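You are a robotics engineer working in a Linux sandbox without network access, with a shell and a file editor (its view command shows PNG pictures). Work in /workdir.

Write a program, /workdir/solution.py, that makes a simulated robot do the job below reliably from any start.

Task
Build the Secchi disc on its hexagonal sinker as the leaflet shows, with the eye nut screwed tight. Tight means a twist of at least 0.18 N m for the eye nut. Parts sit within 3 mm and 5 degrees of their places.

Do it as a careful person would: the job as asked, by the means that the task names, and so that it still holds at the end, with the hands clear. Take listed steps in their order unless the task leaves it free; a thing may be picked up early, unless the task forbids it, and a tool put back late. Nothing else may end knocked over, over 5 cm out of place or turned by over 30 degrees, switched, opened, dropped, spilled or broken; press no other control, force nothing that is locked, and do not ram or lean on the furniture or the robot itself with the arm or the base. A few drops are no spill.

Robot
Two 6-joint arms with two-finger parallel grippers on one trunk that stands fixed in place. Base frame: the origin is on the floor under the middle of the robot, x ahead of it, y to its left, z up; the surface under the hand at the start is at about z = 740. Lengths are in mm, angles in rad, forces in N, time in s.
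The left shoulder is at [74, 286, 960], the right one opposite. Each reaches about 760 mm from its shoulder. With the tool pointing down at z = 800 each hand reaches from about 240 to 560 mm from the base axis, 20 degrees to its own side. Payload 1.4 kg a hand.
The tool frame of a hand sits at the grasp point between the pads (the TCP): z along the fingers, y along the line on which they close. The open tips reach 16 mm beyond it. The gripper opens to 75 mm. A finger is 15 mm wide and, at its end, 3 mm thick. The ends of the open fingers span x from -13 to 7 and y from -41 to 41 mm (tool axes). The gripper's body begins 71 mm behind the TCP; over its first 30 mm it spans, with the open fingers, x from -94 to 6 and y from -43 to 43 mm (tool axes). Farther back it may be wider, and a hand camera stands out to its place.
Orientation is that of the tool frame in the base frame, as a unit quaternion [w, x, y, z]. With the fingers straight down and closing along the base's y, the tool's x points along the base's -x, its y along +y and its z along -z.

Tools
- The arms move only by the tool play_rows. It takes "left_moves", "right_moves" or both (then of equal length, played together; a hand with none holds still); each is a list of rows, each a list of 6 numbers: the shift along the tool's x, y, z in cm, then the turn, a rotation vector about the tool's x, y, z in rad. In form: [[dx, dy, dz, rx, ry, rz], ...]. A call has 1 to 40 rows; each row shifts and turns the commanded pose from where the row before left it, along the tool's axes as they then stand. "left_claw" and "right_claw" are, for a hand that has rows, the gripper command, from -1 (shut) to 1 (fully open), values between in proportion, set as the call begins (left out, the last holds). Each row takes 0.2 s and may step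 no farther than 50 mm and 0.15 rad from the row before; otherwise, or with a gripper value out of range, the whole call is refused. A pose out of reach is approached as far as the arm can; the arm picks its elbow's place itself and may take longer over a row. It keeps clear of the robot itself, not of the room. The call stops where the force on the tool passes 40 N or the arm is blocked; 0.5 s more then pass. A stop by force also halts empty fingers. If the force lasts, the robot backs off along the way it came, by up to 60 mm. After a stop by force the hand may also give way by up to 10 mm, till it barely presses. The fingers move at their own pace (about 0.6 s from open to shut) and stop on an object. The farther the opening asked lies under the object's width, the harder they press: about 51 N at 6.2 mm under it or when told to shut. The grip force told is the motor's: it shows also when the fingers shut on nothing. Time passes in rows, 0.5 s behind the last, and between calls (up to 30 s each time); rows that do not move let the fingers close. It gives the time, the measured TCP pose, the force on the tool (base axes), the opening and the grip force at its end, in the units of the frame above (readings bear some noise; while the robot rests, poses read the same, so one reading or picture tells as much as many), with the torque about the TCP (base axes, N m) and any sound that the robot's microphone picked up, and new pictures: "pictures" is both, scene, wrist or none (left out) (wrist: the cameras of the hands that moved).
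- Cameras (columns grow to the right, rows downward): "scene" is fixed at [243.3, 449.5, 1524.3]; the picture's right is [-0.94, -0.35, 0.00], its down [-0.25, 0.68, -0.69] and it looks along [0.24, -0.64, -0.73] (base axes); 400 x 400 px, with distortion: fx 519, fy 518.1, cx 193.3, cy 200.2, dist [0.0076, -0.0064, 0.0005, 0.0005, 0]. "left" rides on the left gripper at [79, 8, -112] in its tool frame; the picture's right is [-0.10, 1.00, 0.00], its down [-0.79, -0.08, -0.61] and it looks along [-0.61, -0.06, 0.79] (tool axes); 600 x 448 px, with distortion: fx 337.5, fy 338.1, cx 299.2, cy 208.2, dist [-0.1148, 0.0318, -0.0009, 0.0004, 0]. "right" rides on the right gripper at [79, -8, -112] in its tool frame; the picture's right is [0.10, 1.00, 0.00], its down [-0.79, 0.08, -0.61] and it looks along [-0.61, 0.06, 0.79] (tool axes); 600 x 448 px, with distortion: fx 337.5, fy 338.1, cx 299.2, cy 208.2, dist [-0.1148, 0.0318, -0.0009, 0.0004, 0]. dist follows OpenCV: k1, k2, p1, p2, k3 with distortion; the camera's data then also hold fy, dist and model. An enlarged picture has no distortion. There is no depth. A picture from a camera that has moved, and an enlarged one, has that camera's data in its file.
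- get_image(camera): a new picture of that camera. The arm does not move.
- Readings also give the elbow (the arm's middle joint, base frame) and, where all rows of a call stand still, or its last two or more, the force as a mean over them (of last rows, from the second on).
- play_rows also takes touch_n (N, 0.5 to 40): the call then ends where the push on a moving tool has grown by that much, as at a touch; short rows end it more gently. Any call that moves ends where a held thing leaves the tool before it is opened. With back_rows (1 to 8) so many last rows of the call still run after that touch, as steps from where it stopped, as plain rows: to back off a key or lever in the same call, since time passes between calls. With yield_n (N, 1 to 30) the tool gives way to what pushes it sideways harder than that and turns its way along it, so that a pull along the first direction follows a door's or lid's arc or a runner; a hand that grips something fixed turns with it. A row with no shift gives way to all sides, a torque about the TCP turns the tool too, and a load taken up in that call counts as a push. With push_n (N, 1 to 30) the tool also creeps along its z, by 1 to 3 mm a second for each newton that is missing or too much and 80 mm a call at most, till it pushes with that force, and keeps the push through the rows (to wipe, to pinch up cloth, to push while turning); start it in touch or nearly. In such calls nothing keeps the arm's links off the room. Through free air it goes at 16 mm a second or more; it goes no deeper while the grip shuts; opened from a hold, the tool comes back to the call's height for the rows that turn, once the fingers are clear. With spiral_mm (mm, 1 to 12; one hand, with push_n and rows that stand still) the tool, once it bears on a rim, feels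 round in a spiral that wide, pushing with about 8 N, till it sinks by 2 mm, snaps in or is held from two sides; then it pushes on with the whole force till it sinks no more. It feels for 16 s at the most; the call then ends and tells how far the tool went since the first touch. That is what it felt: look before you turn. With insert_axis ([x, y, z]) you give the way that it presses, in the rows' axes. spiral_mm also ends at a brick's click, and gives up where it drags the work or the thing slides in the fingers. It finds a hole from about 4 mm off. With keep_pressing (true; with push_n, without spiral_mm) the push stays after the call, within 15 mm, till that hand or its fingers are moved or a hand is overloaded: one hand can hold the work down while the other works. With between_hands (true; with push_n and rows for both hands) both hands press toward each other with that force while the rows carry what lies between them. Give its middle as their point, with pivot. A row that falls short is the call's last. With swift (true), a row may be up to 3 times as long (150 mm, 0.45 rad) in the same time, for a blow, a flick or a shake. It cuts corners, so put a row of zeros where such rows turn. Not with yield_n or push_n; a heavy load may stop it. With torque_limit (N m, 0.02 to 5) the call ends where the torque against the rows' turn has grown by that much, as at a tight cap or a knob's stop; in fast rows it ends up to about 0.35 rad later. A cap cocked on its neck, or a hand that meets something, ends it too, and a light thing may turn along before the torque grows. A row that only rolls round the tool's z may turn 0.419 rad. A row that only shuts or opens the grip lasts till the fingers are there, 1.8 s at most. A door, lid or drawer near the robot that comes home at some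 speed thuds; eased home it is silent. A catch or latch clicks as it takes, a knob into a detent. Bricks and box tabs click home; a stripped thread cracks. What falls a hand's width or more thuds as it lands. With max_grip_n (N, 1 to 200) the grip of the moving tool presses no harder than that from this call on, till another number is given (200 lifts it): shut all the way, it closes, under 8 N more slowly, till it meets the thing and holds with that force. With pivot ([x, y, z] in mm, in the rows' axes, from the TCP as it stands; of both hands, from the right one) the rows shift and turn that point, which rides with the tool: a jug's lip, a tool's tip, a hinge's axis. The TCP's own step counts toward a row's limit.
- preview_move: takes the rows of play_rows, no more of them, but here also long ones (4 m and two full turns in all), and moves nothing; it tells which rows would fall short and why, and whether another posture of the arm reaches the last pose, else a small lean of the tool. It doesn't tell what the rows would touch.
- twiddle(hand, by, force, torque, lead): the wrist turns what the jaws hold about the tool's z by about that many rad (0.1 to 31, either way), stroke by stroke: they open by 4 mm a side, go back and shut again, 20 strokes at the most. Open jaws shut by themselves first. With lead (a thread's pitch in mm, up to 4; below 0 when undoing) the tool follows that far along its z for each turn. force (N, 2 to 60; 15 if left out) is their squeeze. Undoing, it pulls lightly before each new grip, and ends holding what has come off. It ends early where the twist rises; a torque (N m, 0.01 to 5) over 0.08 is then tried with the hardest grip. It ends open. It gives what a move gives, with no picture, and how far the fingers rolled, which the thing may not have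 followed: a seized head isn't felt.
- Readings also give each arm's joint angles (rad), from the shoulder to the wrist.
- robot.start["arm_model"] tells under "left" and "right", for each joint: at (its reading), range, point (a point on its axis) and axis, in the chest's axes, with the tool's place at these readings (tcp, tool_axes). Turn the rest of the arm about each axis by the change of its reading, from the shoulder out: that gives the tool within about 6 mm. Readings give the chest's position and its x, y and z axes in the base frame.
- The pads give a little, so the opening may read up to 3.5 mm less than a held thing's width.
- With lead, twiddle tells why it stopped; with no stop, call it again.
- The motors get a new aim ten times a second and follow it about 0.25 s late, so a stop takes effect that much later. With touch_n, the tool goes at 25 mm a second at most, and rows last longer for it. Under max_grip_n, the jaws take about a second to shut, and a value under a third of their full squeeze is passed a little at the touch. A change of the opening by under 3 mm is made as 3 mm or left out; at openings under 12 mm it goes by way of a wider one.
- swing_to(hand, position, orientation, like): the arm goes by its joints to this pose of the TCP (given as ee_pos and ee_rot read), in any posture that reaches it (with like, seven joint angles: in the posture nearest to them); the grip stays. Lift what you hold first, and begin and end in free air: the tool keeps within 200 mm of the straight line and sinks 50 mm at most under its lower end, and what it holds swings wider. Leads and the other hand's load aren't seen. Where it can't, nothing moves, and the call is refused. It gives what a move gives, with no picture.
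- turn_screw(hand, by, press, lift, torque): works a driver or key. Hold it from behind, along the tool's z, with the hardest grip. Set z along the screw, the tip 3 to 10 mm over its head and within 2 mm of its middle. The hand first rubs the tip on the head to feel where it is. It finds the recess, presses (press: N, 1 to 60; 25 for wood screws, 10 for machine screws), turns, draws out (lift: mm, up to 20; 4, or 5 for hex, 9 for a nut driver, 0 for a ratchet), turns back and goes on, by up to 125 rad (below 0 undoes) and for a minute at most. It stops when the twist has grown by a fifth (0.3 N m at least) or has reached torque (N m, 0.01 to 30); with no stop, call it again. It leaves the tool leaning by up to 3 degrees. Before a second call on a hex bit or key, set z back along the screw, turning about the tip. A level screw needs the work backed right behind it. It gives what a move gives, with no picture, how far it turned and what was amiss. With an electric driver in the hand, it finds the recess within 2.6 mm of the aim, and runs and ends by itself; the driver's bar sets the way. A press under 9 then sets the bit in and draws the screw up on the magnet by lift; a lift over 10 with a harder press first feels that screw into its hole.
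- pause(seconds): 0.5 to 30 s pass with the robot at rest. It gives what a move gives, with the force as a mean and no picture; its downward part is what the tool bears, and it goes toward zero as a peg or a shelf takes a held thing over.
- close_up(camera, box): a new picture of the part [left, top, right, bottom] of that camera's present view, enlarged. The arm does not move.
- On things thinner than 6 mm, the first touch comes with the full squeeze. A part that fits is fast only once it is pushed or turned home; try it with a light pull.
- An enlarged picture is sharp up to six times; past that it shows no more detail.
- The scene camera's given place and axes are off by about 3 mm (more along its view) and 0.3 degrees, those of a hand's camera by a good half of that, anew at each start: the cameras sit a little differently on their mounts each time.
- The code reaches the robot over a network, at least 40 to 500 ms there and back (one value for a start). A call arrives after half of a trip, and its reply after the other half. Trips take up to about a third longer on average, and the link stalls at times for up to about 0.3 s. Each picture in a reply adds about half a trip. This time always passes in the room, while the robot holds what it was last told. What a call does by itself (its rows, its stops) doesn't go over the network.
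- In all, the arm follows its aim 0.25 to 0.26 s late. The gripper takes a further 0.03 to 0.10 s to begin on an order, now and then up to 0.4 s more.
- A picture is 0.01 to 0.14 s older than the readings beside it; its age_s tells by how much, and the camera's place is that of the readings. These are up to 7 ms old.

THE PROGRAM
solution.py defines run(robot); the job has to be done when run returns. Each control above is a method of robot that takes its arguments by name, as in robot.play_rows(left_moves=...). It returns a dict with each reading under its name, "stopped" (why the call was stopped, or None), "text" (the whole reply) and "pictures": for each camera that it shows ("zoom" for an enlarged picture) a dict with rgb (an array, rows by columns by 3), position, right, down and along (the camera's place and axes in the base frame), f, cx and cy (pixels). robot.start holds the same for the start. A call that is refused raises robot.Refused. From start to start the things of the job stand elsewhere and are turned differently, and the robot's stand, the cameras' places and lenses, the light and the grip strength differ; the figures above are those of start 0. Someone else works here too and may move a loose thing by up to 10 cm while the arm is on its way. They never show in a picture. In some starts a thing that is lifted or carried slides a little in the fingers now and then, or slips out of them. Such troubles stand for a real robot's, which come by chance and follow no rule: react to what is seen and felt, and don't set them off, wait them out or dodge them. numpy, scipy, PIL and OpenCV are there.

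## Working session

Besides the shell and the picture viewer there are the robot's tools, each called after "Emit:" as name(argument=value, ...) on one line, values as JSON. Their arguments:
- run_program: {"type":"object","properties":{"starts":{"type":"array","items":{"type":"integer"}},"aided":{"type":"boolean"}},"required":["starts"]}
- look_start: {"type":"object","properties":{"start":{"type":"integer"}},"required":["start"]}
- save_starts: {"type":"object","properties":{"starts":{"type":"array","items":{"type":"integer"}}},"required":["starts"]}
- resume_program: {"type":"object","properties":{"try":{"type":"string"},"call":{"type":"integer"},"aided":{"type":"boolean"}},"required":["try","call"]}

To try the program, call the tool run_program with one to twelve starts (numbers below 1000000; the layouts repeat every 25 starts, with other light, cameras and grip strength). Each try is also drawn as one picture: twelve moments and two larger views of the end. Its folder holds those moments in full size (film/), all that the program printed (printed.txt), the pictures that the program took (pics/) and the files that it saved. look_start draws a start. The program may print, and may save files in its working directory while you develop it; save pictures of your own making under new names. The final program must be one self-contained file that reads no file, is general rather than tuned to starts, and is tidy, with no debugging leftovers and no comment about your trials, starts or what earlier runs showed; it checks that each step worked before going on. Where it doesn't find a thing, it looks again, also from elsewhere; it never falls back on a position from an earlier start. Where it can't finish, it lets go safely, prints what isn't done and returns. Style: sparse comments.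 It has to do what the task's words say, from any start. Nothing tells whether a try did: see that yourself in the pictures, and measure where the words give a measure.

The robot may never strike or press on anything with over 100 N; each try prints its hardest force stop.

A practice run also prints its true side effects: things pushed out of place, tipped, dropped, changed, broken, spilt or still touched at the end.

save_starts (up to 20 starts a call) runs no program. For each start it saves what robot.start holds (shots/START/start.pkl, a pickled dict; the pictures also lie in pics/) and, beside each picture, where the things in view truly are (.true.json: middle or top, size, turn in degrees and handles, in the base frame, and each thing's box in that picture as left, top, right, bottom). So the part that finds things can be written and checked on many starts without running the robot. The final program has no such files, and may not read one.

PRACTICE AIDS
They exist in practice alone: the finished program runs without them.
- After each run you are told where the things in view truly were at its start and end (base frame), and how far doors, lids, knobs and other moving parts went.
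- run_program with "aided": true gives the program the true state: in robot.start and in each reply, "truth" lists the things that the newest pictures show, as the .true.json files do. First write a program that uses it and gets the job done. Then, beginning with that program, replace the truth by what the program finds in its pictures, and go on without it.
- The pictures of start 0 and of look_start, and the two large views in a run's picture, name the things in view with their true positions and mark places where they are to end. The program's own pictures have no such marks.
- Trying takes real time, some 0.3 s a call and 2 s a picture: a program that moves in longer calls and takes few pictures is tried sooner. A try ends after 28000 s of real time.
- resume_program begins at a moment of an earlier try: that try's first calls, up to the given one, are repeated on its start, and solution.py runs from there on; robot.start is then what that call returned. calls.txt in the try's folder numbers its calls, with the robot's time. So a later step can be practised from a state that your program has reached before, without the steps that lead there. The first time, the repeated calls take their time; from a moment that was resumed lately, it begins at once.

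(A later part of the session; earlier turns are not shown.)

Emit:
run_program(starts=[126,130,148,131,137,133], aided=true)

```text
start 126: the program ran to its end; ended at 897 s after 773 calls; force stops 0; side effects: none; picture: runs/019_start126/film.png
truly, at the start (base frame, mm): rubber cushion middle [465.0, -197.0, 752.0], turned -29.0 degrees; rubber cushion middle [440.0, 65.0, 752.0], turned 110.0 degrees; quartered disc middle [492.0, 190.0, 774.0], turned -90.0 degrees; brass collar middle [396.0, -196.0, 752.0], turned 22.0 degrees; eye nut middle [484.0, -79.0, 757.0], turned -130.0 degrees; hexagonal sinker middle [492.0, -20.0, 791.0], turned -90.0 degrees; green work board middle [492.0, 30.0, 757.0], turned -90.0 degrees
truly, at the end (base frame, mm): rubber cushion middle [491.0, -20.0, 810.0], turned -5.0 degrees; rubber cushion middle [492.0, -20.0, 782.0], turned 103.0 degrees; quartered disc middle [491.0, -20.0, 796.0], turned -90.0 degrees; brass collar middle [491.0, -20.0, 818.0], turned 34.0 degrees; eye nut middle [280.0, -24.0, 749.0], turned -135.0 degrees
0.6] 4.9 33.3
[743] down [-212.92   -7.56  216.1 ] [-1.35  5.44 22.77] [0.4 0.1 0. ] 5.1 33.3
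[744] down [-212.33   -7.75  207.11] [-1.03  6.52 23.71] [-0.6  1.5  1.2] 4.1 33.3
[745] down [-212.67   -7.3   199.04] [-1.51  6.04 23.82] [0.  0.5 1.4] 4.1 33.3
[746] down [-211.72   -7.83  191.2 ] [-1.88  7.1  23.71] [1.  0.5 2.4] 4.2 33.3
[747] down [-211.8    -7.55  183.45] [-3.37  6.59 23.52] [ 0.1 -1.3  0.9] 4.5 33.3
[748] down [-212.71   -6.12  174.1 ] [-2.45  5.89 24.84] [-2.   4.2 -4. ] 3.1 33.3
[749] down [-211.84   -7.08  167.4 ] [-4.22  5.65 23.55] [-3.6  2.7  1.4] 4.4 33.3
[750] down [-212.31   -6.64  159.85] [-3.81  5.54 23.11] [ 0.2 -0.4  1.1] 4.9 33.3
[751] down [-211.49   -7.94  152.69] [-4.75  6.67 22.27] [-0.4  0.2  0.2] 5.7 33.3
[752] down [-212.16   -8.04  143.66] [-4.65  7.41 23.32] [ 1.6 -3.9 -0.8] 4.7 33.3
[753] down [-213.94   -7.16  135.48] [-3.46  6.98 23.46] [0.7 0.3 0.6] 4.5 33.3
[754] down [-213.01   -7.89  126.84] [-3.64  7.81 24.05] [-0.8 -0.6  0.3] 3.9 33.3
[755] down [-213.32   -7.12  118.03] [-3.6   7.25 24.82] [ 0.1 -0.5  0.8] 3.0 33.3
[756] down [-211.98   -8.4   111.42] [-4.33  8.74 23.4 ] [-0.5  0.5  1.9] 4.4 33.3
[757] down [-211.86   -7.85  102.39] [-5.14  8.83 24.41] [ 0.1 -0.7  0.2] 3.4 33.3
[758] down [-212.07   -7.81   94.71] [-5.05  9.42 24.2 ] [-0.3  0.8  0.5] 3.7 33.3
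[759] down [-212.21   -7.28   87.16] [-5.19  9.44 23.72] [ 0.5 -0.9  0.4] 4.2 33.3
[760] down [-212.83   -7.51   79.6 ] [-4.79  9.88 23.23] [-0.6  0.7  2.1] 4.6 33.3
[761] down [-212.     -6.89   71.5 ] [-5.68  9.45 23.29] [-0.6 -2.1  0.8] 4.5 33.3
[762] down [-212.08   -7.01   62.29] [-5.38  9.82 24.57] [ 0.4 -0.5  0.6] 3.3 33.3
[763] down [-211.86   -7.41   54.74] [-5.92 10.2  24.15] [-0.8  0.6  1.6] 3.8 33.3
[764] down [-211.9    -7.57   46.49] [-6.65 10.31 24.5 ] [-0.1  0.   1. ] 3.5 33.3
[765] down [-213.02   -5.99   38.07] [-5.87  9.24 24.82] [0.1 0.2 0.6] 3.1 33.3
[766] down [-212.7    -6.32   30.87] [-5.86  9.03 23.95] [-1.2  2.3  0.6] 3.9 33.3
[767] down [-212.24   -6.81   21.87] [-6.18  9.15 24.91] [-0.3  0.1  2.7] 2.9 33.3
[768] down [-212.01   -7.28   13.74] [-6.57  9.56 25.  ] [-2.2  2.9  3.9] 2.8 33.3
[769] down [-213.26   -7.71    5.56] [-5.55 10.19 25.18] [-0.4  0.2  0.3] 2.6 33.3
[770] STOPPED stopped in row 3 (left hand): the arm was blocked (hand on something outside); the commanded pose is now the measured one
[772] travel left [-243.23  452.2   232.87] 24.4 1
Not done: not on the sinker: eye nut
Not done: the eye nut is not tight.

start 130: the program ran to its end; ended at 1406 s after 996 calls; force stops 0; side effects: none; picture: runs/019_start130/film.png
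truly, at the start (base frame, mm): rubber cushion middle [546.0, 111.0, 752.0], turned 1.0 degrees; rubber cushion middle [478.0, -51.0, 752.0], turned 104.0 degrees; quartered disc middle [542.0, 240.0, 774.0], turned -90.0 degrees; brass collar middle [527.0, -194.0, 749.0], turned -110.0 degrees; eye nut middle [628.0, -223.0, 749.0], turned 73.0 degrees
truly, at the end (base frame, mm): rubber cushion middle [542.0, 30.0, 810.0], turned 117.0 degrees; quartered disc middle [541.0, 31.0, 796.0], turned -92.0 degrees; brass collar middle [542.0, 30.0, 818.0], turned 23.0 degrees; eye nut middle [542.0, 30.0, 848.0], turned 67.0 degrees
1
[951] cal left 0 0.0 [-0.04  0.01  0.06] [0.29 0.01 0.15] [0.84 1.   0.55] 0.7 104
[954] cal left 0 0.05 [ 0.02  0.03 -0.04] [ 0.15 -0.57 -0.01] [1.74 1.87 0.55] 0.66 221
[956] stroke 21.1 0.2 ERR [0.  0.  0.3] yaw 72.0 tilt 0
[957] turn 0.63 22 0.38 21.1 [ 1.6 -3.3  0.4] [-0.06  1.49  1.62]
[958] turn 0.6 27 0.62 20.7 [-0.5 -2.2  1.5] [0.02 1.49 1.56]
[961] travel left [-50.19  27.64 197.6 ] 24.1 1
[963] cal left 0 0.0 [-0.06  0.04 -0.11] [-0.31  0.23 -0.29] [1.02 1.27 0.55] 0.61 324
[964] measure eye nut 0.49 144 [ -1.35   0.   106.88] [-0.05  0.01  1.  ] 35.7 ERR [-1.1 -0.1  0.4] yaw 69.0 tilt 0
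Trying again: the eye nut is not on the stud
[965] STEP ['cushion', 'disc', 'cushion', 'collar'] board [542.0, 80.0, 757.0] -90.0 cpu 41
[965] travel left [-84.58  46.46 171.28] 110.6 1
[967] cal left 0 0.0 [-0.08 -0.02  0.13] [0.05 0.33 0.06] [0.7  0.85 0.49] 0.61 363
[968] on stud eye nut 0.81 [ -0.29  -0.15 106.72]
[968] STEP ['cushion', 'disc', 'cushion', 'collar', 'eye nut'] board [542.0, 80.0, 757.0] -90.0 cpu 41
[968] sweep left [ 6.05  0.85  0.66 -1.66]
[969] travel left [ -1.81   0.99 155.29] 22.4 1
[971] cal left 0 0.0 [-0.05 -0.    0.01] [-0.01 -0.65  0.29] [0.8  0.9  0.55] 0.69 101
[974] cal left 0 0.05 [ 0.03  0.01 -0.02] [-0.06 -0.03  0.2 ] [1.75 1.88 0.55] 0.67 218
[977] stroke 20.2 0.16 ERR [0.  0.  0.2] yaw 69.0 tilt 0
[978] turn 0.63 22 0.41 20.2 [-9.3  6.3  2.2] [-0.42  1.3   4.65]
[979] turn 0.6 27 0.57 19.6 [ 0.6 -2.9  2.8] [-0.38  1.44  4.84]
[983] travel left [-50.2   27.63 197.5 ] 27.0 1
[985] cal left 0 0.0 [-0.11  0.05 -0.09] [0.34 0.35 0.08] [1.02 1.27 0.55] 0.62 323
[986] measure eye nut 0.55 144 [ -1.29   0.16 106.73] [-0.03  0.01  1.  ] 53.4 ERR [-1.1  0.1  0.2] yaw 67.0 tilt 0
Trying again: the eye nut is not on the stud
[987] STEP ['cushion', 'disc', 'cushion', 'collar'] board [542.0, 80.0, 757.0] -90.0 cpu 42
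[987] travel left [-84.6   46.42 171.28] 110.6 1
[989] cal left 0 0.0 [-0.04 -0.03  0.08] [-0.36 -0.37 -0.29] [0.63 0.66 0.49] 0.63 365
[990] on stud eye nut 0.75 [  0.04  -0.19 106.46]
[991] spot eye nut [ 53.32 -50.55  44.  ] (0.38, array([ 78.71, -46.38,  50.9 ]), array([ 0.78, -0.58, -0.24]))
[991] travel left [-293.74  401.11  232.03] 113.1 1
[992] travel right [ -93.21 -225.    171.28] 154.4 1
[994] cal right 0 0.0 [-0.08  0.05 -0.04] [-0.12 -0.39  0.23] [0.9  1.05 0.61] 0.69 338
[995] on stud eye nut 0.77 [ -0.43   0.32 105.68]
[995] travel right [-292.65 -462.78  230.82] 155.3 1
Not done: the eye nut is not tight.

start 148: the program ran to its end; ended at 740 s after 553 calls; force stops 0; side effects: none; picture: runs/019_start148/film.png
truly, at the start (base frame, mm): rubber cushion middle [535.0, -207.0, 752.0], turned 120.0 degrees; rubber cushion middle [509.0, -265.0, 744.0], turned 175.0 degrees; quartered disc middle [592.0, 190.0, 774.0], turned -90.0 degrees; brass collar middle [490.0, -144.0, 752.0], turned 135.0 degrees; eye nut middle [514.0, -74.0, 757.0], turned 145.0 degrees; hexagonal sinker middle [592.0, -20.0, 791.0], turned -90.0 degrees; green work board middle [592.0, 30.0, 757.0], turned -90.0 degrees
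truly, at the end (base frame, mm): rubber cushion middle [591.0, -20.0, 810.0], turned -170.0 degrees; quartered disc middle [591.0, -20.0, 796.0], turned -92.0 degrees; brass collar middle [592.0, -20.0, 818.0], turned 139.0 degrees; eye nut middle [592.0, -20.0, 848.0], turned -106.0 degrees
] [ 0.57  0.77 -3.25]
[509] turn -0.6 12 0.12 7.4 [ 4.9  4.  -2.3] [ 0.17 -0.98 -2.43]
[512] stroke 7.8 0.01 ERR [ 0.  0. -0.] yaw 89.0 tilt 0
[513] turn 1.21 12 0.06 7.8 [4.7 1.  0.4] [ 0.37 -0.53  0.14]
[514] turn 0.86 12 0.09 7.8 [ 0.3 -0.7  1. ] [ 0.69 -0.39  0.12]
[515] turn 0.51 12 0.06 7.8 [ 3.   1.  -0.6] [ 0.66 -0.94 -0.  ]
[516] turn 0.16 12 0.1 7.8 [-4.  -3.3  0.4] [ 0.22 -1.11 -0.49]
[517] turn -0.19 12 0.09 7.8 [-3.7 -3.6  0.6] [-0.24 -1.09 -0.47]
[518] turn -0.54 12 0.08 7.8 [ -9.  -11.   -0.4] [-0.16 -1.07 -0.56]
[519] turn -0.6 12 0.14 7.8 [ -9.9 -13.5   0.9] [-0.43 -0.79 -0.5 ]
[523] STOPPED stopped in row 1 (right hand): the held thing left the tool; the commanded pose is now the measured one
[523] stroke 15.2 0.1 ERR [0.  0.  0.4] yaw -74.0 tilt 0
[524] turn 1.53 22 0.02 7.4 [ 3.3 -0.1  1.2] [-0.04 -0.21 -2.8 ]
[525] turn 1.18 12 0.02 7.4 [ 8.3  2.  -0.6] [ 0.57  0.01 -2.05]
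[526] turn 0.83 12 0.13 7.4 [ 9.2  3.6 -2.1] [ 0.95  0.12 -1.79]
[527] turn 0.48 12 0.07 7.4 [ 9.1  4.7 -3.2] [ 0.51 -1.89 -0.99]
[528] turn 0.13 12 0.13 7.4 [-0.3 -1.6 -0.7] [-2.46 -2.33 -0.9 ]
[529] turn -0.22 12 0.14 7.4 [-3.5 -4.1  0.2] [-2.45  0.39 -1.28]
[530] turn -0.57 12 0.09 7.4 [-6.3 -8.   0.1] [-1.47  0.88 -1.27]
[531] turn -0.6 12 0.09 7.4 [-10.2 -11.4  -0.5] [-0.85  0.26 -1.52]
[534] stroke 7.8 0.08 ERR [ 0.   0.  -0.2] yaw 89.0 tilt 0
[535] turn 1.21 12 0.11 7.8 [10.1  1.8  0.6] [ 0.45  0.54 -1.57]
[536] turn 0.86 12 0.07 7.8 [ 5.   2.1 -0.3] [ 1.29 -0.62 -1.67]
[537] turn 0.51 12 0.09 7.8 [ 5.5  1.7 -0.3] [ 0.09 -1.34 -1.39]
[538] turn 0.16 12 0.1 7.8 [ 1.3 -1.2  0. ] [-2.98 -2.12 -0.76]
[539] turn -0.19 12 0.04 7.8 [-7.2 -7.6  1.5] [-1.99  0.26 -1.13]
[540] turn -0.54 12 0.1 7.8 [-6.3 -8.5  0.1] [-0.45 -0.51 -1.55]
[541] turn -0.6 12 0.11 7.8 [-2.6 -5.2  0.6] [ 0.07 -0.8  -1.33]
[544] cal right 0 0.05 [ 0.01  0.03 -0.31] [-0.23 -0.25 -0.57] [1.82 2.05 0.6 ] 0.66 192
[545] STOPPED stopped in row 1 (right hand): the held thing left the tool; the commanded pose is now the measured one
[545] stroke 7.4 0.24 ERR [0.  0.  0.2] yaw -88.0 tilt 0
[546] turn 1.21 12 0.79 7.8 [14.2  3.9 -3.3] [0.31 1.73 0.91]
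[549] travel right [-62.   -33.16 187.85] 25.0 1
[551] cal right 0 0.0 [-0.05  0.01  0.38] [ 0.39 -1.59 -0.2 ] [1.14 1.58 0.59] 0.72 351
[552] measure eye nut 0.94 144 [ -0.57  -0.47 106.7 ] [-0.02 -0.02  1.  ] 73.7 ERR [-0.4 -0.4  0.2] yaw -106.0 tilt 0
[552] travel right [-340.48 -412.47  232.21] 84.2 1
The Secchi disc is built and its eye nut is tight.

start 131: the program ran to its end; ended at 1284 s after 940 calls; force stops 0; side effects: none; picture: runs/019_start131/film.png
truly, at the start (base frame, mm): rubber cushion middle [558.0, -368.0, 744.0], turned -14.0 degrees; rubber cushion middle [490.0, -37.0, 752.0], turned -122.0 degrees; quartered disc middle [542.0, 90.0, 774.0], turned -90.0 degrees; brass collar middle [433.0, -180.0, 751.0], turned 104.0 degrees; eye nut middle [554.0, -44.0, 757.0], turned -152.0 degrees; hexagonal sinker middle [542.0, -120.0, 791.0], turned -90.0 degrees; green work board middle [542.0, -70.0, 757.0], turned -90.0 degrees; secchi disc leaflet middle [744.0, -120.0, 883.0], turned -90.0 degrees
truly, at the end (base frame, mm): rubber cushion middle [542.0, -120.0, 810.0], turned -58.0 degrees; quartered disc middle [542.0, -121.0, 796.0], turned -94.0 degrees; brass collar middle [542.0, -121.0, 818.0], turned 87.0 degrees; eye nut middle [542.0, -120.0, 848.0], turned -30.0 degrees
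[0.46 0.58 2.05]
[888] turn 0.16 12 0.08 7.1 [-2.1 -0.9  1.2] [-0.53  0.07  1.43]
[889] turn -0.19 12 0.12 7.1 [-9.6 -4.4 -0.5] [ 0.43 -0.69  0.83]
[890] turn -0.54 12 0.07 7.1 [-9.  -4.2  0.4] [ 0.07 -0.05  0.81]
[891] turn -0.84 12 0.07 7.1 [9.5 5.7 4.7] [ 0.96 -0.69  1.08]
[898] stroke 7.5 0.01 ERR [0.  0.  1.1] yaw 89.0 tilt 0
[899] turn 1.21 12 0.08 7.5 [6.1 1.3 1.9] [-0.07  0.83  3.41]
[900] turn 0.86 12 0.09 7.5 [5.9 1.3 3.2] [-0.4   0.74  3.41]
[901] turn 0.51 12 0.11 7.5 [ 1.  -0.5  2.7] [-0.15  0.19  2.89]
[902] turn 0.16 12 0.15 7.5 [-10.3  -5.6   2.6] [-0.44  0.47  2.45]
[903] turn -0.19 12 0.03 7.5 [-6.5 -3.2  2.9] [ 0.63 -1.08  2.46]
[904] turn -0.54 12 0.01 7.5 [-6.1 -3.1  2.3] [ 0.98 -1.34  2.23]
[905] turn -0.84 12 0.11 7.5 [-11.3  -5.5   2.1] [0.05 0.2  1.46]
[911] stroke 7.5 -0.01 ERR [0.  0.  0.5] yaw -91.0 tilt 0
[912] turn 1.21 12 0.08 7.5 [ 0.2 -1.6  4.8] [0.35 0.44 3.98]
[913] turn 0.86 12 0.09 7.5 [5.7 0.5 4.7] [-0.61  0.35  3.99]
[914] turn 0.51 12 0.07 7.5 [-4.2 -2.   5.3] [0.46 0.39 3.59]
[915] turn 0.16 12 0.11 7.5 [-3.4 -3.3  5.2] [-0.62  0.47  3.25]
[916] turn -0.19 12 0.13 7.5 [-6.  -3.4  3.7] [-0.08 -1.08  2.84]
[917] turn -0.54 12 0.16 7.5 [-13.3  -7.    4.9] [-0.13  1.14  2.48]
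[918] turn -0.84 12 0.03 7.5 [-6.3 -2.1  5.7] [ 0.34 -0.6   2.39]
[921] cal right 0 0.05 [ 0.05  0.01 -0.02] [ 0.18  0.17 -0.09] [1.77 1.97 0.56] 0.58 236
[921] cal right 1 0.05 [ 0.05  0.01 -0.02] [ 0.18  0.18 -0.09] [1.77 1.97 0.56] 0.58 236
[921] cal right 1 1.0 [ 0.04  0.01 -0.03] [ 0.18  0.18 -0.09] [30.04 30.06  0.56] 0.59 236
[925] stroke 7.5 -0.02 ERR [0.  0.  0.9] yaw 89.0 tilt 0
[926] turn 1.21 12 0.08 7.5 [4.6 0.5 2.7] [-0.03  0.77  3.71]
[927] turn 0.86 12 0.15 7.5 [-0.9 -0.7  3.3] [-0.36  0.48  3.17]
[928] turn 0.51 12 0.15 7.5 [8.1 2.4 4.8] [-0.23  0.42  3.22]
[929] turn 0.16 12 0.24 7.5 [-11.5  -5.6   2.6] [-0.4   0.7   2.33]
[930] turn -0.19 12 0.36 7.5 [-12.1  -5.6   3.2] [ 0.26 -1.55  2.08]
[931] turn -0.22 22 0.3 7.5 [-5.1 -2.7  4.8] [ 0.06 -0.65  2.39]
[932] turn -0.25 27 0.2 7.1 [-0.1 -0.5  6.7] [ 0.15 -0.85  2.26]
[933] turn -0.6 12 0.75 7.5 [2.  0.2 5.2] [ 0.52 -1.19  2.22]
[936] travel right [-53.58 -20.31 198.13] 29.2 1
[938] cal right 0 0.0 [-0.01  0.04  0.07] [ 0.13 -0.25  0.2 ] [1.   1.32 0.55] 0.67 351
[939] measure eye nut 0.89 144 [ -1.82  -0.68 107.7 ] [-0.03 -0.01  1.  ] -30.4 ERR [-1.7 -0.6  1.2] yaw -30.0 tilt 0
[939] travel right [-290.93 -308.8   230.72] 66.4 1
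The Secchi disc is built and its eye nut is tight.

start 137: the program ran to its end; ended at 1014 s after 581 calls; force stops 0; side effects: none; picture: runs/019_start137/film.png
truly, at the start (base frame, mm): rubber cushion middle [563.0, -143.0, 749.0], turned -68.0 degrees; rubber cushion middle [445.0, -169.0, 744.0], turned -43.0 degrees; quartered disc middle [492.0, 290.0, 774.0], turned -90.0 degrees; brass collar middle [397.0, -77.0, 752.0], turned 81.0 degrees; eye nut middle [437.0, 16.0, 757.0], turned 79.0 degrees; hexagonal sinker middle [492.0, 80.0, 791.0], turned -90.0 degrees; green work board middle [492.0, 130.0, 757.0], turned -90.0 degrees; secchi disc leaflet middle [695.0, 105.0, 883.0], turned -88.0 degrees
truly, at the end (base frame, mm): rubber cushion middle [491.0, 80.0, 810.0], turned -16.0 degrees; quartered disc middle [491.0, 80.0, 796.0], turned -92.0 degrees; brass collar middle [491.0, 80.0, 818.0], turned 101.0 degrees; eye nut middle [491.0, 80.0, 848.0], turned 97.0 degrees; green work board middle [491.0, 130.0, 757.0], turned -90.0 degrees
4.9  1.6 -2. ] [ 1.16  0.83 -1.15]
[533] turn -0.68 12 0.12 7.2 [-9.5  4.1 -4.1] [ 0.69  1.16 -1.19]
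[534] turn -1.03 12 0.11 7.2 [ 6.1 -2.5 -2.3] [ 0.87 -0.72 -0.44]
[535] turn -1.38 12 0.07 7.2 [-10.4   3.5  -4.7] [ 0.91 -0.43 -1.52]
[536] turn -1.68 12 0.15 7.2 [-10.2   3.5  -5.3] [-0.25 -1.2  -1.3 ]
[541] stroke 7.2 -0.04 ERR [ 0.   0.  -0.2] yaw -139.0 tilt 0
[542] turn 0.37 12 0.1 7.2 [ 4.7 -4.   0.9] [-0.13 -0.53 -1.82]
[543] turn 0.02 12 0.15 7.2 [ 9.4 -5.6 -0.6] [ 0.57  0.02 -1.16]
[544] turn -0.33 12 0.11 7.2 [ 8.9 -5.4 -1.6] [-0.42 -1.11 -1.19]
[545] turn -0.68 12 0.06 7.2 [-7.4  4.5 -3.8] [ 0.01 -0.18 -2.22]
[546] turn -1.03 12 0.12 7.2 [-9.2  3.9 -5.8] [ 0.58 -0.52 -1.88]
[547] turn -1.38 12 0.06 7.2 [ 0.6 -0.4 -4.8] [ 1.52  0.63 -1.58]
[548] turn -1.68 12 0.05 7.2 [-3.9  0.9 -5.9] [ 0.42  0.4  -1.71]
[552] stroke 7.2 -0.02 ERR [0.  0.  0.2] yaw 41.0 tilt 0
[553] turn 0.37 12 0.09 7.2 [ 1.9 -2.9  0.7] [ 0.28 -0.04 -0.93]
[554] turn 0.02 12 0.12 7.2 [ 4.6 -3.1 -0.9] [ 0.08 -0.55 -0.6 ]
[555] turn -0.33 12 0.1 7.2 [ 0.5  0.4 -0.7] [ 0.57 -0.24 -0.76]
[556] turn -0.68 12 0.09 7.2 [ 3.3 -1.2 -0.1] [ 0.79  0.97 -0.8 ]
[557] turn -1.03 12 0.18 7.2 [ 6.  -2.9 -3.1] [ 0.95  0.27 -0.44]
[558] turn -1.38 12 0.09 7.2 [-4.2  1.2 -3.3] [ 0.43 -1.01 -1.33]
[559] turn -1.68 12 0.1 7.2 [-11.4   3.8  -3.8] [ 1.04  0.1  -1.31]
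[562] cal left 0 0.05 [-0.04  0.02  0.01] [ 0.1   0.   -0.06] [1.79 1.92 0.59] 0.71 244
[564] stroke 7.2 -0.02 ERR [0.  0.  0.6] yaw -139.0 tilt 0
[565] turn 0.37 12 0.13 7.2 [ 5.4 -5.2  1.1] [-0.12  0.36 -2.07]
[566] turn 0.02 12 0.08 7.2 [ 2.3 -2.5 -0.8] [ 0.09 -0.06 -1.93]
[567] turn -0.33 12 0.11 7.2 [ 3.5 -3.  -1.5] [-0.22  0.76 -1.64]
[568] turn -0.68 12 0.11 7.2 [ 0.2 -0.5 -3.1] [-0.59  0.12 -2.01]
[569] turn -1.03 12 0.18 7.2 [-2.4  0.2 -5.4] [ 0.18  0.17 -1.96]
[570] turn -1.38 12 0.33 7.2 [-3.2  0.4 -6.2] [ 0.92  0.07 -1.97]
[571] turn -1.41 22 0.37 7.2 [-0.5 -1.1 -5.5] [ 0.84  0.71 -1.74]
[572] turn -1.44 27 0.4 7.2 [-0.1 -0.8 -5.4] [ 0.76  1.07 -1.71]
[573] turn -1.47 32 0.46 7.2 [-0.6 -0.8 -5.9] [ 0.4   1.04 -1.59]
[574] turn -1.5 37 0.53 7.2 [-1.2 -1.  -5.5] [ 0.06  1.28 -1.62]
[577] travel left [-38.1   19.94 205.45] 39.7 1
[579] cal left 0 0.0 [ 0.05 -0.06 -0.17] [ 0.19  0.16 -0.19] [1.11 1.32 0.61] 0.66 331
[580] measure eye nut 0.9 139 [  0.24   0.67 106.3 ] [-0.01  0.01  1.  ] -82.8 ERR [ 0.3  0.6 -0.2] yaw 97.0 tilt 0
[580] travel left [-240.59  346.01  231.46] 81.1 1
The Secchi disc is built and its eye nut is tight.

start 133: the program ran to its end; ended at 1072 s after 898 calls; force stops 0; side effects: none; picture: runs/019_start133/film.png
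truly, at the start (base frame, mm): rubber cushion middle [577.0, -356.0, 744.0], turned -155.0 degrees; rubber cushion middle [491.0, -60.0, 752.0], turned -166.0 degrees; quartered disc middle [492.0, 90.0, 774.0], turned -90.0 degrees; brass collar middle [514.0, -328.0, 752.0], turned -38.0 degrees; eye nut middle [424.0, -340.0, 752.0], turned -127.0 degrees; hexagonal sinker middle [492.0, -120.0, 791.0], turned -90.0 degrees; green work board middle [492.0, -70.0, 757.0], turned -90.0 degrees; clipboard middle [550.0, 700.0, 859.0], turned -90.0 degrees
truly, at the end (base frame, mm): rubber cushion middle [491.0, -121.0, 810.0], turned -77.0 degrees; rubber cushion middle [491.0, -121.0, 782.0], turned 134.0 degrees; quartered disc middle [491.0, -121.0, 796.0], turned -90.0 degrees; brass collar middle [491.0, -121.0, 818.0], turned -14.0 degrees; eye nut middle [424.0, -340.0, 752.0], turned -127.0 degrees; clipboard middle [550.0, 700.0, 859.0], turned -90.0 degrees; hexagonal sinker middle [491.0, -120.0, 791.0], turned -90.0 degrees
  2.59 -4.87] [ 0.9  0.5 -0.4] 0.4 27.5
[865] down [ 0.25  0.93 68.08] [-3.75  2.7  -5.68] [1.3 0.3 0. ] 1.3 27.5
[866] down [-0.01  1.31 67.36] [-3.61  2.52 -6.44] [-0.3  0.5  1. ] 2.0 27.5
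[867] down [ 0.07  1.82 65.45] [-3.73  2.39 -6.13] [2.5 0.3 0.3] 1.7 27.5
[871] travel right [-39.62 -14.73 168.86] 46.2 1
[873] cal right 0 0.0 [-0.01 -0.08 -0.03] [-0.39  0.08 -0.3 ] [0.68 0.9  0.54] 0.84 308
[874] measure collar 0.84 98 [-0.13  0.25 70.68] [-0.02 -0.01  1.  ] 2.8 ERR [0.9 1.2 0.7] yaw -14.0 tilt 0
[874] STEP ['cushion', 'disc', 'cushion', 'collar'] board [492.0, -70.0, 757.0] -90.0 cpu 61
Trying again: there is no way to take the eye nut
[875] STEP ['cushion', 'disc', 'cushion', 'collar'] board [492.0, -70.0, 757.0] -90.0 cpu 61
[875] travel right [-111.52 -212.24  192.15] 107.4 1
[877] cal right 0 0.0 [-0.03  0.    0.03] [-0.37 -0.02 -0.14] [0.67 0.9  0.52] 0.71 326
[878] spot eye nut [ -64.62 -222.09   -8.  ] (0.62, array([ -71.61, -215.35,    1.73]), array([-0.52,  0.85, -0.04]))
Trying again: there is no way to take the eye nut
[879] STEP ['cushion', 'disc', 'cushion', 'collar'] board [492.0, -70.0, 757.0] -90.0 cpu 61
[879] grasp collar right 26.6 [-4.22 -1.78 84.12] 0.01 0.5 44.0
[880] travel right [ -4.22  -1.78 129.12] 29.6 1
[882] cal right 0 0.0 [-0.02 -0.09  0.06] [-0.64  0.27 -0.11] [0.69 0.91 0.54] 0.77 234
[883] measure collar 0.8 97 [ 0.56  0.49 70.06] [-0.02 -0.02  1.  ] 2.8 ERR [1.6 1.5 0.1] yaw -14.0 tilt 0
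Trying again: there is no way to take the collar
[885] STEP ['cushion', 'disc', 'cushion'] board [492.0, -70.0, 757.0] -90.0 cpu 63
[886] travel right [-63.97 -26.19 183.78] 67.7 1
[888] cal right 0 0.0 [ 0.05 -0.1  -0.03] [ 0.03  0.41 -0.03] [0.67 0.86 0.53] 0.79 351
[889] on stud collar 0.7 [-0.45  0.3  71.17]
[889] travel right [ -69.74 -196.58  183.78] 105.1 1
[891] cal right 0 0.0 [-0.03 -0.1   0.07] [0.48 0.3  0.03] [0.63 0.88 0.49] 0.77 293
[892] on stud collar 0.73 [ 0.16  0.22 70.77]
[893] spot eye nut [ -62.83 -220.24   -8.  ] (0.56, array([ -71.47, -217.19,   23.06]), array([-0.07,  0.02,  1.  ]))
[893] travel right [-86.19 -62.24 183.78] 121.1 1
[895] cal right 0 0.0 [ 0.05 -0.06 -0.03] [ 0.21 -0.18 -0.04] [0.6  0.87 0.47] 0.81 359
[896] on stud collar 0.78 [-0.38  0.34 70.98]
[897] spot eye nut [ -59.39 -212.44    0.  ] (0.61, array([ -73.45, -214.15,    5.58]), array([-0.79,  0.6 , -0.14]))
[897] travel right [-241.6  -310.11  232.44] 130.4 1
Not done: not on the sinker: eye nut
Not done: the eye nut is not tight.
```

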